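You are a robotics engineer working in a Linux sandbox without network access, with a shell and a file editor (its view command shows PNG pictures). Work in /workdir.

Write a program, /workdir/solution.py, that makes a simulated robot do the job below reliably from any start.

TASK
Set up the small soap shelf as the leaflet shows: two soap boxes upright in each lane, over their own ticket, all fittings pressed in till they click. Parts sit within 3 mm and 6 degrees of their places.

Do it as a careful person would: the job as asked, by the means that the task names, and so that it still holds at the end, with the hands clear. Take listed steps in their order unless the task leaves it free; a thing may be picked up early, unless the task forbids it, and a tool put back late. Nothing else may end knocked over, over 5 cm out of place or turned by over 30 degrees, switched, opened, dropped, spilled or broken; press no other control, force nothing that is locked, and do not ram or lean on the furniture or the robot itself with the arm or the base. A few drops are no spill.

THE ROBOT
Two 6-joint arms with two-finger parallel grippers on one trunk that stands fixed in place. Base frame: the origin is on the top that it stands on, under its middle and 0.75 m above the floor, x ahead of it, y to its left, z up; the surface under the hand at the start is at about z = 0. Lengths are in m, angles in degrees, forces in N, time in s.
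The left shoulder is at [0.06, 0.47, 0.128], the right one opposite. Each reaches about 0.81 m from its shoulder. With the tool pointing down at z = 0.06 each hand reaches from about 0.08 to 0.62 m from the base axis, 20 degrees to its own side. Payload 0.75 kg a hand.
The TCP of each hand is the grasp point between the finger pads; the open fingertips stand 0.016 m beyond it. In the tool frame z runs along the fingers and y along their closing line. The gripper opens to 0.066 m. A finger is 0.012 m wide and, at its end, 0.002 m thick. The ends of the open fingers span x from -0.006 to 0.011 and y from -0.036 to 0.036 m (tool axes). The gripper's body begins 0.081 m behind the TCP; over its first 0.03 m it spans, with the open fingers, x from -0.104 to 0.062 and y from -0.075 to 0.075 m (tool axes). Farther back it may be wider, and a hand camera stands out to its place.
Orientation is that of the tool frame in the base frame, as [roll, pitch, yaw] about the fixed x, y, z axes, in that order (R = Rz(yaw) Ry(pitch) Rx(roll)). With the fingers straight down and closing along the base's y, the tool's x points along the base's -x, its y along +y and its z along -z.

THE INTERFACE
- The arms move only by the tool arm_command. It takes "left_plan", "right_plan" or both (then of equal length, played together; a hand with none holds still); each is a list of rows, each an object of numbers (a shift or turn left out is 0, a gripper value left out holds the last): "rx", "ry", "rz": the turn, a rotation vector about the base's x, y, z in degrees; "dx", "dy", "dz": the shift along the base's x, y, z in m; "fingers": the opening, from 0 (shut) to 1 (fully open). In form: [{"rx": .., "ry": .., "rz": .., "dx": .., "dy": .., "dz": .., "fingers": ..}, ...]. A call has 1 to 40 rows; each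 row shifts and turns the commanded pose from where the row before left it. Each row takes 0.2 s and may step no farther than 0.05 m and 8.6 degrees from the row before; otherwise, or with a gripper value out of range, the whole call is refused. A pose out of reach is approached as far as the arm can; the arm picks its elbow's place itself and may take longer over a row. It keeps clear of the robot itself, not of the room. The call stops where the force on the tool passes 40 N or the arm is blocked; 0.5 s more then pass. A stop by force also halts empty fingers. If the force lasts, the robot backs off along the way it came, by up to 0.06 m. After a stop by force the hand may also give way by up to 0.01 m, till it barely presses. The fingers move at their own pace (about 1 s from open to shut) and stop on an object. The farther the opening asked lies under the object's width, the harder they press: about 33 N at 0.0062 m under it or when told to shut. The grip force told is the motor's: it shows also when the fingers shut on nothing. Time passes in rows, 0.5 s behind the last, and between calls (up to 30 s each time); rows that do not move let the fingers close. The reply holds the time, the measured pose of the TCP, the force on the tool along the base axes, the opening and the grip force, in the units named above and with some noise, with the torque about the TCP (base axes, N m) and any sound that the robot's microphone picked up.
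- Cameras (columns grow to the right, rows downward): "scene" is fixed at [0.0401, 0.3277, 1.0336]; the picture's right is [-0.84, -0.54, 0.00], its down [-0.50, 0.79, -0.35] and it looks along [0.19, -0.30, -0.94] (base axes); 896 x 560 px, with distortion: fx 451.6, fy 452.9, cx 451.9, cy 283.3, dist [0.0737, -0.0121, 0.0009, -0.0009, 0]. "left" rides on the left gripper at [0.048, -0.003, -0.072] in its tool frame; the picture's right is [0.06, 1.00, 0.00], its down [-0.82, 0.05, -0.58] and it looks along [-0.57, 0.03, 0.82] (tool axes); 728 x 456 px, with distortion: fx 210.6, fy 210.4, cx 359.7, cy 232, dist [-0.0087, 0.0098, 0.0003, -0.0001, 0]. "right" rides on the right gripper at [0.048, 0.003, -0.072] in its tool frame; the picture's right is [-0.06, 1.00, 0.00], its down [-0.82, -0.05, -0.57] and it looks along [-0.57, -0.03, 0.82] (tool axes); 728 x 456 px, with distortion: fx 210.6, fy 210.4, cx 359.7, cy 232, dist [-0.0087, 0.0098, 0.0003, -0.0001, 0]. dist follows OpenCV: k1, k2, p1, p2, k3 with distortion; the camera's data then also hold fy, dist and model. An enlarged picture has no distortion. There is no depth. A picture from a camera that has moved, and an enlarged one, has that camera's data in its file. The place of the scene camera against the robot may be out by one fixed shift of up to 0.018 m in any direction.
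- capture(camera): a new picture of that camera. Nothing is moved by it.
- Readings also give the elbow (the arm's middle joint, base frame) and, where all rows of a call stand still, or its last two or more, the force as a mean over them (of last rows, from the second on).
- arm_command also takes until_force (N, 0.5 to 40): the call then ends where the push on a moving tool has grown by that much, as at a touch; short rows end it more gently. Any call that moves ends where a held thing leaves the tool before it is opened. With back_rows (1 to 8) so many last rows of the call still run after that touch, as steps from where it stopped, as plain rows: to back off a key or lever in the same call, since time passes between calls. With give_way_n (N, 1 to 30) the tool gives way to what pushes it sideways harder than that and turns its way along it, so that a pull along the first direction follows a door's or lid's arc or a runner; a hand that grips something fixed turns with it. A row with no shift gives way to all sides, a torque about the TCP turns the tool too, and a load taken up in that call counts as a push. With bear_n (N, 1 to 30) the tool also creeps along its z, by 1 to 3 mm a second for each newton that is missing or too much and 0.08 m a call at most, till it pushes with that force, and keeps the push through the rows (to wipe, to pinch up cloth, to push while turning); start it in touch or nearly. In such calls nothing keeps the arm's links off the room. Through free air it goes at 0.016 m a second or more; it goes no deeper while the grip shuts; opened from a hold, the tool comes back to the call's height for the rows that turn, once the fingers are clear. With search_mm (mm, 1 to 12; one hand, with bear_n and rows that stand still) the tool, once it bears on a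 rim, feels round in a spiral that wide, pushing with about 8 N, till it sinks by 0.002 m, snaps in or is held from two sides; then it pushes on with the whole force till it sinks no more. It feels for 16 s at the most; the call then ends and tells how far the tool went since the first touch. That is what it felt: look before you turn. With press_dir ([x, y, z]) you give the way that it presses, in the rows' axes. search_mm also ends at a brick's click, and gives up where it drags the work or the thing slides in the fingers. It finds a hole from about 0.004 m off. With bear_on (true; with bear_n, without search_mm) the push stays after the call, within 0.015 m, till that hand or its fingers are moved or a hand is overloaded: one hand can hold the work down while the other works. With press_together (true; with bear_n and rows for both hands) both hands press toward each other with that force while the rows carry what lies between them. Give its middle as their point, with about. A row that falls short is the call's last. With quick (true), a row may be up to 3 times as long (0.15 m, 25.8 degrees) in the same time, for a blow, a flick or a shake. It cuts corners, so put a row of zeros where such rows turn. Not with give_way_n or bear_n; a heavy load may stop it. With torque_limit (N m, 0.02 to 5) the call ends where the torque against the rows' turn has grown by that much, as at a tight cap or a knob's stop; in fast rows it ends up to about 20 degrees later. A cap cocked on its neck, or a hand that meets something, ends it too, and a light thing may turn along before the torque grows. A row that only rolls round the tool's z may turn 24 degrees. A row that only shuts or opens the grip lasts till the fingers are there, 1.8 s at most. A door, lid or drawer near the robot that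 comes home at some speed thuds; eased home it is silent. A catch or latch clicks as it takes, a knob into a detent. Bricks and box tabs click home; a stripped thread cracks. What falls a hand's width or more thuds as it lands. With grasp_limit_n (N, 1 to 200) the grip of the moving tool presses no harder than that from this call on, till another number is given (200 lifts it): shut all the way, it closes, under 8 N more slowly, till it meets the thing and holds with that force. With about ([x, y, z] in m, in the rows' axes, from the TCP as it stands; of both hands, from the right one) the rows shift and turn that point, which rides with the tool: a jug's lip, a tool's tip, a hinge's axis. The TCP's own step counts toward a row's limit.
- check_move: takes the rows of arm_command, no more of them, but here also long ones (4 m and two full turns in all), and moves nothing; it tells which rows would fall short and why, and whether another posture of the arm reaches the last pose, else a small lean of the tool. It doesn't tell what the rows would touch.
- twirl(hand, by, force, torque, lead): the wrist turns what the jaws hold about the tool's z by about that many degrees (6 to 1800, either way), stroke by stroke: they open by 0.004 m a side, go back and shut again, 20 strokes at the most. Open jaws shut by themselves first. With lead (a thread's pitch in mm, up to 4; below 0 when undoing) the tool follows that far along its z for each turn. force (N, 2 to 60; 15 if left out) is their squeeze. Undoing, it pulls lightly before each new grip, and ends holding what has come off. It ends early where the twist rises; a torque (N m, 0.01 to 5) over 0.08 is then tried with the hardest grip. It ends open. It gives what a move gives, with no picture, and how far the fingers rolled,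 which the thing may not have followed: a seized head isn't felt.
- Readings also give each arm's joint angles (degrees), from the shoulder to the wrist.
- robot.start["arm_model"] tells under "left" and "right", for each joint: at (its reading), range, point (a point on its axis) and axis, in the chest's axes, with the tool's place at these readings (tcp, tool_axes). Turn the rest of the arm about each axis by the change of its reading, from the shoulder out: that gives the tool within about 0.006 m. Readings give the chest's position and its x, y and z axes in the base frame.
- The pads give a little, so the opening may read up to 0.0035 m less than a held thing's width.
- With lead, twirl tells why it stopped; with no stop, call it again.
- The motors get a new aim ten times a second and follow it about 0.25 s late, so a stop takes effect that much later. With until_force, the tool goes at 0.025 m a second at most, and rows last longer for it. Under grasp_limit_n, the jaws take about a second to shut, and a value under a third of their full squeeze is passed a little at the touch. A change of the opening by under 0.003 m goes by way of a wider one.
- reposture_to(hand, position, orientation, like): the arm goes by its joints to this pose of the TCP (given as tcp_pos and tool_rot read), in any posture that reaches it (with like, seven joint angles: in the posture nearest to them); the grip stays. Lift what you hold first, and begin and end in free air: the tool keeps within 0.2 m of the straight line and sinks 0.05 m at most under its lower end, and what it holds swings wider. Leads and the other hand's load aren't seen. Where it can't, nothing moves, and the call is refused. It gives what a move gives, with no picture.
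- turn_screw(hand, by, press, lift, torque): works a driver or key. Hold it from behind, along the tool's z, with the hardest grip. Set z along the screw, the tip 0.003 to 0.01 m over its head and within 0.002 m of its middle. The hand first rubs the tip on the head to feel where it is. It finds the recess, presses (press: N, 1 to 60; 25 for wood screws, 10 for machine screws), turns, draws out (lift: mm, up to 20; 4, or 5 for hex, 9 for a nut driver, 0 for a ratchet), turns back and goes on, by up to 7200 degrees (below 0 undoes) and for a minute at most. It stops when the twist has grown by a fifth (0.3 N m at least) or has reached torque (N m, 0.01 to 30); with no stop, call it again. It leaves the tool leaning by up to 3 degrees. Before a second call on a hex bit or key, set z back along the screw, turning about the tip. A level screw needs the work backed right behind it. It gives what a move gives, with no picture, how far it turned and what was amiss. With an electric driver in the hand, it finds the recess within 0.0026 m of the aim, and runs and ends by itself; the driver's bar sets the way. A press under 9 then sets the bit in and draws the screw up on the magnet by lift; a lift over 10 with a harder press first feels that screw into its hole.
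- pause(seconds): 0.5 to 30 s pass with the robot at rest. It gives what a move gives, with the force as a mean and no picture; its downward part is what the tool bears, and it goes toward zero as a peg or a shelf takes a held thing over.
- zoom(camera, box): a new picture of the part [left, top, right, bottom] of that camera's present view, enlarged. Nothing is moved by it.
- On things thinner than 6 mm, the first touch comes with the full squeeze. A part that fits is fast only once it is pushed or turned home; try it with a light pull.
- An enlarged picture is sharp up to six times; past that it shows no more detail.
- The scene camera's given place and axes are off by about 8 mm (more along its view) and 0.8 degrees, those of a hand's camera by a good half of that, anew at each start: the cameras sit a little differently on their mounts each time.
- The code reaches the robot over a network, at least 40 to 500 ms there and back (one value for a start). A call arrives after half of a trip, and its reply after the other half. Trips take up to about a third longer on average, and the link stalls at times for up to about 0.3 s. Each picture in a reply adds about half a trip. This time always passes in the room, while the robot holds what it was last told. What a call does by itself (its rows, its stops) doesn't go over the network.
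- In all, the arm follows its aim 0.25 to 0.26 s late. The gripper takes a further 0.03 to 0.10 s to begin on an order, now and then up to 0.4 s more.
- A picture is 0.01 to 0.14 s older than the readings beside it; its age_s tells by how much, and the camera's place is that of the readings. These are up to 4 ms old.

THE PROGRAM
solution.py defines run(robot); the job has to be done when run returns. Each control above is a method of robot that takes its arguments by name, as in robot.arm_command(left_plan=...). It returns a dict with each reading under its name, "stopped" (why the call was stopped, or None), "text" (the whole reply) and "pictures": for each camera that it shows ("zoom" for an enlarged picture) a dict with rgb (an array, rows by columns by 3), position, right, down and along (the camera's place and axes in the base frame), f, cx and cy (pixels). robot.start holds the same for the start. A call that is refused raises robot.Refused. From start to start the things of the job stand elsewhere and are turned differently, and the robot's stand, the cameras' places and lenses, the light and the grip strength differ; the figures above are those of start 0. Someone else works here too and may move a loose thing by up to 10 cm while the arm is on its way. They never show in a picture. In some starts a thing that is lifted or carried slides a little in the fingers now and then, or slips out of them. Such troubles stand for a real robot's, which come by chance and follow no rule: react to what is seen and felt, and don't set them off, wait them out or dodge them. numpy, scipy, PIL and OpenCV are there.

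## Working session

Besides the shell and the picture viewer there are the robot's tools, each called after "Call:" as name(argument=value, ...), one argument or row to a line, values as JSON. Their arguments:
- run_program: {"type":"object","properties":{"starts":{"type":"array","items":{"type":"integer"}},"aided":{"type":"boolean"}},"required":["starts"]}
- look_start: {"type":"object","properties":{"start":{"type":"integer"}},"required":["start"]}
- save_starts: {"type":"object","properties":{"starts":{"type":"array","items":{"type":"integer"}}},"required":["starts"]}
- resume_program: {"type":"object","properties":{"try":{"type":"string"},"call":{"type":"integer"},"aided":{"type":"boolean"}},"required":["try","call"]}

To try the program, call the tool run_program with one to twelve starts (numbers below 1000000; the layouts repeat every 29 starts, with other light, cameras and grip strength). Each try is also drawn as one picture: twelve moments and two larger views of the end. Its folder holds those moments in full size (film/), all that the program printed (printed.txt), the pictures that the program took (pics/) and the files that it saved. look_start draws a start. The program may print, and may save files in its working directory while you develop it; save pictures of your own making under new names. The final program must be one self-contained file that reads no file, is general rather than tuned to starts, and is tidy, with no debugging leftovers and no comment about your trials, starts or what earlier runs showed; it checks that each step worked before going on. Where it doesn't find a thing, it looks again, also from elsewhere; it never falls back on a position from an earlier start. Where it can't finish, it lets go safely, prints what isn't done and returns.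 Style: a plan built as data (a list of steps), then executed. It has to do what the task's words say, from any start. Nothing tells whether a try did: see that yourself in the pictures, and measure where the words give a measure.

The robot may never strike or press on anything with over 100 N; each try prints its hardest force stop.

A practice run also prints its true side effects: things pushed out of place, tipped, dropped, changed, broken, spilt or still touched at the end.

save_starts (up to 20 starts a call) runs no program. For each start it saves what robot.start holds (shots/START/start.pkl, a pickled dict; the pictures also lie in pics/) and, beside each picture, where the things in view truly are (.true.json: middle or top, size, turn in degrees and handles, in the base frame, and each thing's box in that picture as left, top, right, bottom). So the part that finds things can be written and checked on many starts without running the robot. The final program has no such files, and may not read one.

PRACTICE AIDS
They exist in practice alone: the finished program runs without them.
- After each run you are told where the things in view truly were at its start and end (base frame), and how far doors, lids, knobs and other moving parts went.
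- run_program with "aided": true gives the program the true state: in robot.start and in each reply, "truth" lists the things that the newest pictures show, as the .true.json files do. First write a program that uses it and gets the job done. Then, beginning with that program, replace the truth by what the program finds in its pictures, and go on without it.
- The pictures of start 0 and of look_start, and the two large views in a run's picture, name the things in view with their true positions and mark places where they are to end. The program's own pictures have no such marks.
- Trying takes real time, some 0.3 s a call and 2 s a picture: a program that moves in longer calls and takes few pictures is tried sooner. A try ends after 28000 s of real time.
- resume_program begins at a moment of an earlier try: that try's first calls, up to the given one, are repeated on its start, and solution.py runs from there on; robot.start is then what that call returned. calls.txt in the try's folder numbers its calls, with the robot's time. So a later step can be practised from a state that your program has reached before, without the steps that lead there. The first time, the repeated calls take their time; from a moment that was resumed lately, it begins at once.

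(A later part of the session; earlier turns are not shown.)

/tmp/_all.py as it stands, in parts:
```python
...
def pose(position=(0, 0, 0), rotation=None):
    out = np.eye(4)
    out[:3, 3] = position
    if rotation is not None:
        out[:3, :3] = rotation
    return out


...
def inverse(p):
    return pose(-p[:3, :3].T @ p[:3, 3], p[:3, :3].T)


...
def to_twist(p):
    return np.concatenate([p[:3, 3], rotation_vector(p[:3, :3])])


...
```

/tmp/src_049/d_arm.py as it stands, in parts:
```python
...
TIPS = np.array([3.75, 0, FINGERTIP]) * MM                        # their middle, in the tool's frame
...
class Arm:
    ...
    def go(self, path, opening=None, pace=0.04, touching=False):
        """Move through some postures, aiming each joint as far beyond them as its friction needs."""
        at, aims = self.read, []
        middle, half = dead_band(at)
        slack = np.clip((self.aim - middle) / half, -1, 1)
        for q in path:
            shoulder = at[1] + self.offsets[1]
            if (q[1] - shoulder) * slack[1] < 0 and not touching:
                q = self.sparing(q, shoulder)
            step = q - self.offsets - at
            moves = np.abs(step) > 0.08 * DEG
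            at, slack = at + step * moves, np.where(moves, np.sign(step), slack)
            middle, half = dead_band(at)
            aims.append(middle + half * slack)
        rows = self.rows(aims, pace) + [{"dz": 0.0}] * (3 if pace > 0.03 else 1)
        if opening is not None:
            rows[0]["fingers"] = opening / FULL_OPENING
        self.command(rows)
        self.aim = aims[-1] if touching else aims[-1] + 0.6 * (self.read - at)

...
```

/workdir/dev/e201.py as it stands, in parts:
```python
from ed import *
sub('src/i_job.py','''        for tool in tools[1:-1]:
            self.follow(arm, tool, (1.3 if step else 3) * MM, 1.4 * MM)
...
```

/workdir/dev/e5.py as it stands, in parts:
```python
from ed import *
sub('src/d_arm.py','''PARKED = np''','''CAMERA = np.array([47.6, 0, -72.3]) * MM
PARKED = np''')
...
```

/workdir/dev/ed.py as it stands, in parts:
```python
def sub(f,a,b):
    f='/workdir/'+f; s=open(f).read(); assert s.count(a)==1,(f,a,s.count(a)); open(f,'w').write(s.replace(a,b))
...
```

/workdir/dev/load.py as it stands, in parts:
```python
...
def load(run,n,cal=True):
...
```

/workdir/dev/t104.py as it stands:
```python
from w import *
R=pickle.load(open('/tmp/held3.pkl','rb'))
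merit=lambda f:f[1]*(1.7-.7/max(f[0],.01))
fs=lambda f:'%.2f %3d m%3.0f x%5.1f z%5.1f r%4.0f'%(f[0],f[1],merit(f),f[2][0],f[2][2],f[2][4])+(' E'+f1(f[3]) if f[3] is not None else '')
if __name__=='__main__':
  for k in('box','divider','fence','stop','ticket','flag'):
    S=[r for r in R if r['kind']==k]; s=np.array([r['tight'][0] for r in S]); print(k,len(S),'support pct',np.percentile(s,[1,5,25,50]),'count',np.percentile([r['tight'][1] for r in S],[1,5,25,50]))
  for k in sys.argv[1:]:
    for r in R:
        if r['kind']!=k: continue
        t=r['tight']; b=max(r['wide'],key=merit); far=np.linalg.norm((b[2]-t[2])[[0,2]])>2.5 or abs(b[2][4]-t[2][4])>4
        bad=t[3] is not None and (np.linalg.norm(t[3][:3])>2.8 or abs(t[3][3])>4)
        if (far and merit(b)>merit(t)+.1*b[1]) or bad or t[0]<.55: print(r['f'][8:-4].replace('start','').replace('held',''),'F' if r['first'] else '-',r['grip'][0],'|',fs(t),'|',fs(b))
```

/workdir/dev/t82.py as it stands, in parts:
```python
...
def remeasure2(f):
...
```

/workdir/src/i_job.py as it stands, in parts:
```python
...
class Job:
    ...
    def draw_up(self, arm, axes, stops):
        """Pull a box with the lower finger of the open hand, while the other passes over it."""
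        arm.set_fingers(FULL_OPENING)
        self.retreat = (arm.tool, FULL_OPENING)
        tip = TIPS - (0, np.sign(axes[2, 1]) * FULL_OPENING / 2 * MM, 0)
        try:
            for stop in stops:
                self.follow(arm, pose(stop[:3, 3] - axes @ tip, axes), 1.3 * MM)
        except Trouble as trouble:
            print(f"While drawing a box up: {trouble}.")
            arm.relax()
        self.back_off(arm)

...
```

```bash
cd /workdir/dev; cat > e202.py <<'EOF'
from ed import *
sub('src/d_arm.py','''        rows = self.rows(aims, pace) + [{"dz": 0.0}] * (3 if pace > 0.03 else 1)
''','''        if len(aims) == 1:      # one short row would make the arm overshoot
            aims.insert(0, (self.aim + aims[0]) / 2)
        rows = self.rows(aims, pace) + [{"dz": 0.0}] * (3 if pace > 0.03 else 1)
''')
EOF
python3 e202.py; cat > t111.py <<'EOF'
from t82 import *
from t104 import R,fs
def one(r):
    t0=time.time(); d,v,load,fit=remeasure2(r['f']); t=to_twist(pose(-TIPS)@load.pose@inverse(d['pose'])@pose(TIPS))/[MM,MM,MM,DEG,DEG,DEG]
    return '%s %s | %s | %.2f %d x%5.1f z%5.1f r%4.0f seen %s %.1fs'%(r['kind'],r['f'][8:-4],fs(r['tight']),fit.support,fit.count,t[0],t[2],t[4],load.seen,time.time()-t0)
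if __name__=='__main__':
    S=[r for r in R if r['tight'][0]<.76 and r['kind']!='flag']
    with Pool(2) as p: print('\n'.join(p.map(one,S)))
EOF
python3 t111.py; cat whole.py
```

```text
stop 016_start3/held434 | 0.74  84 m 63 x  0.4 z  0.3 r   0 | 0.97 84 x  0.3 z  0.8 r   0 seen True 0.3s
fence 017_start0/held207 | 0.62  37 m 21 x -0.1 z -0.0 r  -0 E[1.9 0.8 0.7 -0.4] | 0.62 37 x -0.1 z -0.0 r  -0 seen True 0.2s
fence 017_start0/held231 | 0.68  39 m 26 x -0.3 z  0.0 r  -0 E[-1.8 -0.6 -0.7 0.2] | 0.68 39 x -0.3 z  0.0 r  -0 seen True 0.3s
fence 017_start0/held253 | 0.64  37 m 22 x  0.6 z  0.3 r  -0 | 0.64 37 x  0.6 z  0.3 r  -0 seen True 0.2s
divider 017_start1/held135 | 0.69  87 m 59 x  0.6 z -0.0 r   0 E[0.7 -0.4 -0.2 -0.2] | 0.69 87 x  0.6 z -0.0 r   0 seen True 0.2s
fence 017_start1/held202 | 0.68  41 m 28 x  0.3 z  0.2 r  -0 | 0.68 41 x  0.3 z  0.2 r  -0 seen True 0.2s
fence 017_start4/held236 | 0.67  42 m 27 x -1.1 z -0.2 r  -0 E[1.2 0.1 0.8 0.4] | 0.67 42 x -1.1 z -0.2 r  -0 seen True 0.2s
ticket 017_start4/held615 | 0.67   8 m  5 x -0.8 z  0.9 r  -0 | 0.67 8 x -0.8 z  0.9 r  -0 seen True 0.2s
divider 017_start4/held92 | 0.75  94 m 72 x  0.1 z -0.0 r  -0 E[-0.1 -1.8 -0.4 -0.4] | 0.75 94 x  0.1 z -0.0 r  -0 seen True 0.2s
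fence 018_start3/held163 | 0.74  45 m 34 x -0.4 z  0.2 r  -1 E[0.0 0.2 -0.1 -0.8] | 0.74 45 x -0.4 z  0.2 r  -1 seen True 0.2s
fence 018_start3/held180 | 0.72  43 m 31 x -0.3 z  0.4 r   0 E[0.9 0.3 -1.1 -0.7] | 0.72 43 x -0.3 z  0.4 r   0 seen True 0.2s
ticket 018_start3/held467 | 0.65  46 m 29 x -0.1 z  1.4 r   0 | 0.65 46 x -0.1 z  1.4 r   0 seen True 0.3s
ticket 018_start3/held502 | 0.55  42 m 17 x -1.3 z  3.5 r  -1 | 0.55 42 x -1.3 z  3.5 r  -1 seen True 0.3s
ticket 018_start3/held505 | 0.66  53 m 34 x  1.5 z -1.0 r   1 | 0.66 53 x  1.5 z -1.0 r   1 seen True 0.3s
ticket 018_start3/held508 | 0.59  47 m 25 x -1.0 z  1.6 r  -0 | 0.59 47 x -1.0 z  1.6 r  -0 seen True 0.3s
fence 018_start5/held186 | 0.76  41 m 32 x -0.3 z  0.1 r  -0 E[-0.0 1.1 -0.6 -0.5] | 0.76 41 x -0.3 z  0.1 r  -0 seen True 0.2s
fence 018_start5/held203 | 0.75  43 m 33 x -0.6 z  0.2 r  -0 | 0.75 43 x -0.6 z  0.2 r  -0 seen True 0.2s
fence 018_start5/held223 | 0.74  45 m 34 x -0.2 z  0.3 r  -0 E[-0.1 1.3 1.2 0.7] | 0.74 45 x -0.2 z  0.3 r  -0 seen True 0.3s
fence 018_start5/held226 | 0.67  39 m 26 x  0.0 z -0.1 r   0 E[-1.7 1.8 6.0 -2.1] | 0.67 39 x  0.0 z -0.1 r   0 seen True 0.3s
fence 018_start5/held229 | 0.74  42 m 32 x -0.1 z -0.2 r   0 E[-2.3 1.4 1.3 5.6] | 0.74 42 x -0.1 z -0.2 r   0 seen True 0.3s
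stop 018_start5/held504 | 0.59  55 m 28 x  1.7 z  0.8 r  -1 | 0.98 93 x  2.1 z  3.4 r   1 seen True 0.4s
divider 018_start6/held148 | 0.73  40 m 30 x -0.0 z -0.1 r   0 E[0.4 0.9 0.8 0.7] | 0.73 40 x -0.0 z -0.1 r   0 seen True 0.2s
fence 018_start7/held213 | 0.68  41 m 28 x -0.9 z  0.0 r  -1 | 0.68 41 x -0.9 z  0.0 r  -1 seen True 0.3s
box 018_start7/held466 | 0.72  63 m 46 x  0.6 z  0.4 r   1 E[-1.0 0.3 0.5 -0.7] | 0.72 63 x  0.6 z  0.4 r   1 seen True 0.3s
fence 019_start16/held207 | 0.65  39 m 24 x -0.1 z  0.3 r  -1 E[-0.6 0.5 -2.6 -1.0] | 0.65 39 x -0.1 z  0.3 r  -1 seen True 0.2s
divider 019_start17/held143 | 0.70  81 m 56 x -0.0 z  0.5 r  -2 E[-1.2 2.8 -9.1 -0.7] | 0.70 81 x -0.0 z  0.5 r  -2 seen True 0.2s
fence 019_start17/held200 | 0.55  33 m 14 x -0.2 z -0.1 r  -0 E[1.8 0.7 1.6 -0.5] | 0.55 33 x -0.2 z -0.1 r  -0 seen True 0.2s
fence 019_start17/held218 | 0.64  37 m 22 x -0.2 z -0.0 r  -0 E[-1.2 -0.3 0.8 0.2] | 0.64 37 x -0.2 z -0.0 r  -0 seen True 0.2s
fence 019_start17/held236 | 0.71  35 m 25 x -1.4 z -0.2 r  -0 | 0.71 35 x -1.4 z -0.2 r  -0 seen True 0.2s
divider 019_start8/held109 | 0.74  77 m 58 x  0.1 z -0.1 r  -1 E[-1.2 -0.9 0.9 0.4] | 0.74 77 x  0.1 z -0.1 r  -1 seen True 0.2s
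divider 019_start8/held165 | 0.74  84 m 64 x -0.2 z  0.3 r  -2 E[0.7 -1.1 -4.6 -1.9] | 0.74 84 x -0.2 z  0.3 r  -2 seen True 0.3s
divider 019_start8/held185 | 0.65  64 m 40 x  0.9 z -0.2 r  -0 E[0.4 0.2 0.7 -0.9] | 0.65 64 x  0.9 z -0.2 r  -0 seen True 0.3s
stop 019_start8/held509 | 0.74  64 m 49 x  0.7 z  0.3 r  -2 E[0.6 0.1 0.3 2.8] | 0.74 64 x  0.7 z  0.3 r  -2 seen True 0.3s
ticket 019_start8/held545 | 0.76  53 m 41 x -0.9 z  1.9 r   0 | 0.76 53 x -0.9 z  1.9 r   0 seen True 0.3s
divider 019_start9/held125 | 0.74  89 m 67 x -0.3 z  0.4 r   0 E[-0.4 -0.3 -2.3 -0.2] | 0.74 89 x -0.3 z  0.4 r   0 seen True 0.2s
box 019_start9/held327 | 0.73  61 m 45 x  0.2 z  0.8 r   0 E[-0.1 -0.6 0.2 -0.1] | 0.73 61 x  0.2 z  0.8 r   0 seen True 0.3s
ticket 029_start8/held567 | 0.58  43 m 21 x -0.8 z  0.7 r  -0 | 0.99 74 x -2.3 z -1.0 r   8 seen True 0.3s
box 030_start12/held241 | 0.31  34 m-18 x  3.5 z  3.8 r  -1 E[-8.5 0.5 6.5 34.0] | 1.00 92 x -1.6 z -1.2 r -34 seen True 0.3s
box 030_start12/held244 | 0.53  51 m 19 x -0.1 z  0.1 r  -1 E[-4.3 0.9 0.1 21.0] | 0.99 90 x -2.8 z  0.4 r -21 seen True 0.3s
box 030_start12/held260 | 0.49  47 m 13 x -5.5 z  2.2 r  -0 E[-0.7 -1.4 8.2 33.3] | 0.98 99 x -0.2 z -1.8 r -35 seen True 0.3s
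ticket 030_start12/held574 | 0.63  51 m 30 x -0.0 z  0.3 r  -0 E[-2.0 2.7 3.7 8.9] | 0.99 79 x -2.2 z -1.6 r   9 seen True 0.3s
divider 030_start13/held174 | 0.69  57 m 39 x  0.2 z  0.1 r   0 E[-0.1 -0.6 0.5 -0.3] | 0.69 57 x  0.2 z  0.1 r   0 seen True 0.3s
box 030_start13/held364 | 0.54  53 m 21 x -1.0 z  1.6 r   1 E[0.8 -3.3 3.4 8.9] | 0.54 53 x -1.0 z  1.6 r   1 seen True 0.3s
fence 032_start11/held224 | 0.70  38 m 27 x -0.1 z  0.1 r  -0 E[0.9 0.3 1.1 -0.4] | 0.70 38 x -0.1 z  0.1 r  -0 seen True 0.3s
box 032_start11/held336 | 0.58  72 m 36 x  0.4 z  2.2 r  -0 E[0.1 3.9 1.1 12.1] | 0.58 72 x  0.4 z  2.2 r  -0 seen True 0.3s
ticket 032_start11/held586 | 0.71  32 m 23 x -0.0 z  1.5 r  -0 | 0.71 32 x -0.0 z  1.5 r  -0 seen True 0.3s
fence 032_start12/held198 | 0.74  45 m 34 x -0.1 z  0.1 r  -0 | 0.74 45 x -0.1 z  0.1 r  -0 seen True 0.3s
divider 032_start14/held111 | 0.76  90 m 70 x  0.3 z -0.2 r   0 E[-0.1 -0.5 0.5 -0.3] | 0.76 90 x  0.3 z -0.2 r   0 seen True 0.3s
stop 032_start15/held376 | 0.06   5 m-54 x -0.0 z  0.1 r   0 E[0.4 1.2 -4.6 12.9] | 0.94 112 x -0.7 z  4.7 r -13 seen True 0.4s
divider 032_start15/held92 | 0.76  94 m 73 x  0.2 z -0.1 r   0 E[-0.7 -0.5 0.6 -0.2] | 0.76 94 x  0.2 z -0.1 r   0 seen True 0.3s
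fence 037_start36/held198 | 0.69  41 m 28 x -0.6 z  0.1 r  -0 E[0.0 -0.1 0.2 -0.5] | 0.69 41 x -0.6 z  0.1 r  -0 seen True 0.3s
fence 037_start36/held220 | 0.65  40 m 25 x -0.2 z  0.2 r  -0 | 0.65 40 x -0.2 z  0.2 r  -0 seen True 0.2s
box 037_start36/held247 | 0.47  52 m 11 x -0.0 z  0.9 r  -4 E[2.0 -1.1 2.3 4.5] | 0.98 106 x -0.9 z -0.4 r  -8 seen True 0.3s
box 037_start36/held353 | 0.76  88 m 68 x  0.2 z  2.9 r  -0 E[0.1 2.7 0.3 6.5] | 0.76 88 x  0.2 z  2.9 r  -0 seen True 0.2s
fence 037_start39/held179 | 0.70  40 m 28 x  0.1 z  0.4 r  -0 E[0.7 -0.7 -0.2 -0.2] | 0.70 40 x  0.1 z  0.4 r  -0 seen True 0.3s
ticket 037_start39/held560 | 0.63  29 m 17 x  1.0 z  1.6 r   0 | 0.63 29 x  1.0 z  1.6 r   0 seen True 0.4s
box 037_start40/held306 | 0.68  81 m 54 x -0.8 z  1.7 r  -0 E[-0.3 5.0 0.6 10.2] | 0.68 81 x -0.8 z  1.7 r  -0 seen True 0.4s
stop 037_start40/held441 | 0.72  72 m 52 x -0.2 z  0.0 r  -3 E[-0.2 -0.1 -0.1 2.2] | 0.98 108 x  0.3 z  2.2 r  -4 seen True 0.4s
stop 037_start40/held461 | 0.73  83 m 61 x -0.3 z  3.2 r   1 E[1.0 -1.3 4.7 -2.4] | 0.73 83 x -0.3 z  3.2 r   1 seen True 0.4s
stop 037_start40/held479 | 0.72  69 m 50 x -0.6 z -0.1 r  -3 E[-1.0 0.2 0.1 1.9] | 1.00 99 x -0.5 z  2.3 r  -4 seen True 0.4s
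box 037_start42/held342 | 0.42  35 m  1 x  0.7 z -1.1 r  -1 E[-2.9 -1.2 0.7 4.6] | 0.94 76 x -0.4 z -2.9 r  -6 seen True 0.3s
box 037_start42/held364 | 0.73  61 m 45 x  0.4 z -1.4 r  -0 E[1.4 0.9 4.7 0.3] | 0.99 81 x  2.6 z -3.4 r  -1 seen True 0.3s
divider 037_start43/held92 | 0.69  93 m 64 x -0.0 z  0.0 r  -0 E[-0.2 -1.2 1.5 -0.4] | 0.69 93 x -0.0 z  0.0 r  -0 seen True 0.2s
divider 037_start45/held144 | 0.48  46 m 11 x -0.0 z  0.1 r  -0 E[-1.3 -1.5 -0.4 -0.4] | 0.48 46 x -0.0 z  0.1 r  -0 seen True 0.3s
fence 037_start45/held202 | 0.73  44 m 33 x -0.1 z  0.3 r  -0 | 0.73 44 x -0.1 z  0.3 r  -0 seen True 0.3s
fence 037_start45/held236 | 0.75  36 m 28 x  0.2 z  0.2 r  -0 E[0.4 -1.5 -1.2 -0.6] | 0.75 36 x  0.2 z  0.2 r  -0 seen True 0.3s
ticket 037_start45/held518 | 0.17  12 m-30 x -0.5 z  2.5 r  -0 E[0.7 -2.6 -14.2 36.8] | 0.91 71 x -4.1 z  7.0 r -33 seen True 0.3s
ticket 037_start45/held521 | 0.54  38 m 15 x -1.3 z  1.9 r  -1 E[-1.2 -1.6 0.7 21.0] | 0.94 73 x  3.4 z  1.0 r -18 seen True 0.3s
divider 037_start47/held109 | 0.69  86 m 59 x  0.0 z -0.2 r   1 E[0.0 4.7 5.9 -0.6] | 0.69 86 x  0.0 z -0.2 r   1 seen True 0.3s
box 037_start47/held231 | 0.46  52 m 10 x  2.8 z  1.1 r   1 E[1.4 0.3 6.8 -1.0] | 0.46 52 x  2.8 z  1.1 r   1 seen True 0.3s
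box 037_start47/held241 | 0.41  43 m -1 x  0.9 z  2.0 r  -1 E[-1.6 0.7 3.6 8.3] | 0.98 100 x -1.3 z -1.0 r  -9 seen True 0.3s
box 037_start47/held378 | 0.65  81 m 51 x -0.1 z  2.0 r  -0 E[0.3 4.7 -0.5 13.6] | 0.65 81 x -0.1 z  2.0 r  -0 seen True 0.3s
stop 037_start47/held486 | 0.36  27 m -6 x -0.2 z -0.8 r  -0 | 0.98 62 x -0.3 z -2.6 r -11 seen True 0.3s
divider 037_start47/held92 | 0.66  82 m 53 x -0.0 z -0.3 r   0 E[0.4 4.1 5.0 -0.2] | 0.66 82 x -0.0 z -0.3 r   0 seen True 0.3s
box 037_start48/held307 | 0.74  84 m 63 x  0.8 z -0.4 r  -0 E[1.1 1.1 3.0 6.1] | 0.74 84 x  0.8 z -0.4 r  -0 seen True 0.4s
stop 037_start48/held468 | 0.58  45 m 23 x  1.2 z  0.4 r  -3 | 1.00 76 x -1.7 z  6.2 r  -8 seen True 0.4s
ticket 041_start45/held518 | 0.36  25 m -6 x -1.6 z  4.4 r  -0 E[-0.7 -1.0 -5.3 19.0] | 0.91 69 x -1.9 z  3.7 r -21 seen True 0.3s
ticket 041_start45/held577 | 0.70  55 m 38 x  0.2 z  2.4 r  -1 | 0.70 55 x  0.2 z  2.4 r  -1 seen True 0.4s
fence 043_start47/held180 | 0.74  45 m 34 x  0.2 z  0.5 r  -0 E[-0.9 -0.8 -1.0 -0.2] | 0.74 45 x  0.2 z  0.5 r  -0 seen True 0.3s
fence 043_start47/held210 | 0.69  41 m 28 x  0.1 z  0.3 r  -0 E[0.1 1.4 0.5 -0.2] | 0.69 41 x  0.1 z  0.3 r  -0 seen True 0.3s
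box 043_start47/held377 | 0.69  84 m 58 x  0.0 z  2.6 r   0 E[0.7 3.8 0.1 11.3] | 0.69 84 x  0.0 z  2.6 r   0 seen True 0.3s
divider 043_start47/held92 | 0.76  91 m 71 x  0.2 z  0.1 r  -0 E[0.7 -1.2 0.0 -0.2] | 0.76 91 x  0.2 z  0.1 r  -0 seen True 0.2s
stop 043_start58/held424 | 0.74  90 m 68 x  0.4 z  0.7 r  -4 E[0.1 0.5 0.1 0.6] | 0.74 90 x  0.4 z  0.7 r  -4 seen True 0.4s
box 043_start59/held335 | 0.63  57 m 34 x  0.5 z  5.4 r  -0 E[-0.0 -2.2 -5.3 0.8] | 0.99 93 x  0.1 z 11.0 r  -0 seen True 0.3s
divider 043_start60/held161 | 0.72 104 m 76 x  0.0 z  0.1 r  -2 E[0.9 0.9 1.7 -0.3] | 0.72 104 x  0.0 z  0.1 r  -2 seen True 0.3s
stop 043_start60/held468 | 0.70  62 m 43 x -0.1 z  0.0 r  -2 | 0.96 88 x -0.1 z  2.4 r  -4 seen True 0.4s
stop 043_start60/held503 | 0.14  14 m-46 x -0.2 z  0.1 r  -0 E[-0.2 1.9 1.6 9.9] | 1.00 100 x -2.2 z  0.3 r -10 seen True 0.4s
ticket 043_start60/held527 | 0.71  34 m 24 x  0.7 z  2.1 r  -0 E[-1.2 0.7 1.7 0.7] | 0.71 34 x  0.7 z  2.1 r  -0 seen True 0.3s
fence 043_start61/held186 | 0.50  29 m  9 x -0.4 z  0.1 r  -0 E[-0.6 -0.7 -3.4 -1.2] | 0.50 29 x -0.4 z  0.1 r  -0 seen True 0.3s
fence 043_start61/held210 | 0.72  43 m 31 x -0.8 z  0.1 r  -1 | 0.72 43 x -0.8 z  0.1 r  -1 seen True 0.3s
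fence 043_start61/held227 | 0.63  37 m 22 x -0.2 z  0.1 r  -0 E[-0.5 -0.5 -1.2 0.2] | 0.63 37 x -0.2 z  0.1 r  -0 seen True 0.3s
box 043_start61/held369 | 0.73  67 m 50 x  0.8 z  6.8 r  -0 E[-0.5 -0.2 -2.6 0.9] | 0.97 92 x  1.5 z  9.7 r  -2 seen True 0.4s
ticket 043_start61/held579 | 0.56  41 m 19 x -0.5 z  1.6 r   1 | 0.56 41 x -0.5 z  1.6 r   1 seen True 0.3s
ticket 043_start61/held615 | 0.75  56 m 43 x -1.4 z  2.7 r  -1 | 0.75 56 x -1.4 z  2.7 r  -1 seen True 0.4s
divider 043_start63/held138 | 0.63  65 m 38 x -0.0 z  0.0 r  -0 E[-1.4 -1.0 -4.8 2.8] | 0.63 65 x -0.0 z  0.0 r  -0 seen True 0.3s
divider 043_start63/held155 | 0.70  73 m 51 x -1.0 z -0.3 r  -2 E[-1.2 -1.3 -4.3 -0.9] | 0.70 73 x -1.0 z -0.3 r  -2 seen True 0.3s
ticket 043_start63/held629 | 0.65  31 m 19 x -0.4 z  4.6 r   0 E[0.2 0.4 -0.0 0.7] | 0.65 31 x -0.4 z  4.6 r   0 seen True 0.3s
divider 043_start64/held111 | 0.73  98 m 73 x  0.2 z -0.1 r   0 E[-0.2 -0.1 1.4 -0.2] | 0.73 98 x  0.2 z -0.1 r   0 seen True 0.3s
stop 043_start64/held572 | 0.22  22 m-32 x -0.2 z  0.4 r  -0 E[-0.9 3.5 2.9 9.6] | 0.95 86 x -3.6 z -1.7 r  -9 seen True 0.4s
fence 047_start65/held195 | 0.71  40 m 29 x -0.1 z  0.3 r  -1 E[-0.0 -0.9 -3.0 -0.7] | 0.71 40 x -0.1 z  0.3 r  -1 seen True 0.3s
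box 047_start65/held370 | 0.69  74 m 51 x  0.2 z  1.1 r  -0 E[-1.4 5.0 0.1 10.5] | 0.69 74 x  0.2 z  1.1 r  -0 seen True 0.3s
ticket 047_start65/held581 | 0.70  33 m 23 x  0.3 z  1.9 r   0 | 0.70 33 x  0.3 z  1.9 r   0 seen True 0.3s
divider 047_start66/held132 | 0.71  77 m 55 x -0.1 z  0.3 r  -1 E[1.4 -0.5 -5.1 -0.4] | 0.71 77 x -0.1 z  0.3 r  -1 seen True 0.2s
divider 047_start66/held185 | 0.69  83 m 57 x  0.5 z -0.1 r   0 E[0.8 0.6 0.5 -0.3] | 0.69 83 x  0.5 z -0.1 r   0 seen True 0.3s
stop 047_start66/held478 | 0.66  61 m 39 x -0.2 z -0.1 r  -1 E[-0.2 -0.1 -0.3 2.5] | 0.96 88 x  0.0 z  2.9 r  -4 seen True 0.3s
fence 047_start68/held185 | 0.75  46 m 36 x -0.6 z -0.0 r  -1 E[0.2 -0.5 -0.3 -0.9] | 0.75 46 x -0.6 z -0.0 r  -1 seen True 0.2s
fence 047_start68/held202 | 0.75  46 m 36 x -0.5 z  0.1 r  -0 E[0.5 -0.4 1.5 -0.6] | 0.75 46 x -0.5 z  0.1 r  -0 seen True 0.2s
divider 047_start69/held113 | 0.75  86 m 66 x  0.2 z  0.0 r   0 E[-0.9 -0.6 0.0 -0.1] | 0.75 86 x  0.2 z  0.0 r   0 seen True 0.2s
divider 047_start69/held150 | 0.76 110 m 86 x  0.4 z  0.7 r  -1 E[1.4 -2.0 1.5 -2.3] | 0.76 110 x  0.4 z  0.7 r  -1 seen True 0.3s
fence 047_start69/held214 | 0.76  44 m 34 x -0.5 z -0.0 r  -0 E[-0.2 0.3 1.0 -0.6] | 0.76 44 x -0.5 z -0.0 r  -0 seen True 0.3s
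ticket 047_start69/held560 | 0.76  34 m 26 x  0.9 z  1.2 r   0 | 0.76 34 x  0.9 z  1.2 r   0 seen True 0.3s
ticket 047_start69/held583 | 0.74  35 m 27 x  0.5 z  2.2 r   0 | 0.74 35 x  0.5 z  2.2 r   0 seen True 0.3s
stop 047_start71/held498 | 0.68  54 m 36 x -1.3 z  3.1 r  -1 E[-0.3 0.4 0.3 4.6] | 0.96 77 x -1.6 z  4.1 r  -6 seen True 0.4s
divider 047_start72/held109 | 0.74  90 m 68 x -0.4 z -0.2 r  -0 E[0.2 -1.1 1.3 -0.3] | 0.74 90 x -0.4 z -0.2 r  -0 seen True 0.3s
ticket 049_start21/held539 | 0.64  49 m 29 x -0.8 z  1.9 r  -0 | 0.64 49 x -0.8 z  1.9 r  -0 seen True 0.3s
divider 049_start22/held163 | 0.33  29 m-12 x  0.9 z  0.0 r   0 | 0.33 29 x  0.0 z -0.0 r   0 seen False 0.3s
divider 049_start22/held168 | 0.47  38 m  9 x  0.2 z -0.3 r   0 | 0.47 38 x  0.2 z -0.3 r   0 seen True 0.2s
divider 049_start22/held171 | 0.24  18 m-21 x  0.1 z  0.1 r   1 | 0.24 18 x -0.0 z -0.0 r   0 seen False 0.3s
divider 049_start22/held176 | 0.29  16 m-12 x  0.0 z -0.0 r  -1 | 0.29 16 x  0.0 z -0.0 r   0 seen False 0.3s
divider 049_start22/held181 | 0.30  17 m-10 x -0.2 z -0.1 r  -0 | 0.30 17 x  0.0 z -0.0 r   0 seen False 0.2s
divider 049_start22/held186 | 0.46  25 m  5 x  0.0 z  0.2 r   1 | 0.46 25 x  0.0 z  0.2 r   1 seen True 0.2s
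ticket 049_start23/held613 | 0.74  58 m 44 x -0.9 z  3.3 r  -1 | 0.74 58 x -0.9 z  3.3 r  -1 seen True 0.3s
fence 049_start24/held187 | 0.70  43 m 30 x -0.1 z  0.1 r  -1 | 0.70 43 x -0.1 z  0.1 r  -1 seen True 0.2s
ticket 049_start25/held540 | 0.61  48 m 26 x -1.1 z  1.6 r  -1 | 0.61 48 x -1.1 z  1.6 r  -1 seen True 0.3s
divider 049_start26/held92 | 0.74  90 m 68 x -0.5 z  0.1 r   0 | 0.74 90 x -0.5 z  0.1 r   0 seen True 0.3s
fence 049_start27/held303 | 0.69  41 m 28 x -0.1 z -0.1 r   0 | 0.69 41 x -0.1 z -0.1 r   0 seen True 0.3s
box 049_start28/held370 | 0.71  58 m 41 x  0.2 z -2.4 r   0 | 0.71 58 x  0.2 z -2.4 r   0 seen True 0.3s
box 049_start28/held380 | 0.44  48 m  5 x -0.1 z -0.6 r   0 | 0.97 89 x -5.0 z  1.4 r -40 seen True 0.3s
box 049_start28/held386 | 0.37  40 m -8 x  1.0 z -2.9 r   1 | 0.97 89 x -4.4 z  0.7 r -36 seen True 0.3s
box 049_start28/held392 | 0.46  49 m  8 x  1.1 z -2.8 r   1 | 0.46 49 x  1.1 z -2.8 r   1 seen True 0.3s
box 049_start28/held398 | 0.57  62 m 30 x  0.3 z -0.6 r   0 | 0.89 85 x -6.7 z  5.2 r -22 seen True 0.3s
box 049_start28/held404 | 0.53  57 m 22 x -0.1 z  0.7 r   0 | 0.53 57 x -0.1 z  0.7 r   0 seen True 0.3s
box 049_start28/held410 | 0.65  69 m 43 x -0.4 z  0.5 r  -0 | 1.00 98 x -5.1 z  5.3 r -13 seen True 0.3s
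import sys; sys.path.insert(0,'/workdir/dev')
from devtools import *
def run(robot):
    init=Job.__init__
    def spy(s,r): init(s,r); DEV.job=s
    Job.__init__=spy
    core.run(Counted(robot)); print('cpu',round(time.process_time()))
```

```bash
cd /workdir/dev; cat > e203.py <<'EOF'
from ed import *
sub('src/i_job.py','''            except Trouble as trouble:
                print(f"While letting go: {trouble}.")
''','''            except (Trouble, self.busy.robot.Refused) as trouble:
                print(f"While letting go: {trouble}.")
''')
EOF
python3 e203.py; cp whole.py ../solution.py; rm -rf /tmp/src_050; cp -r ../src /tmp/src_050; python3 -c "import devtools"
```

```text
(no output)
```

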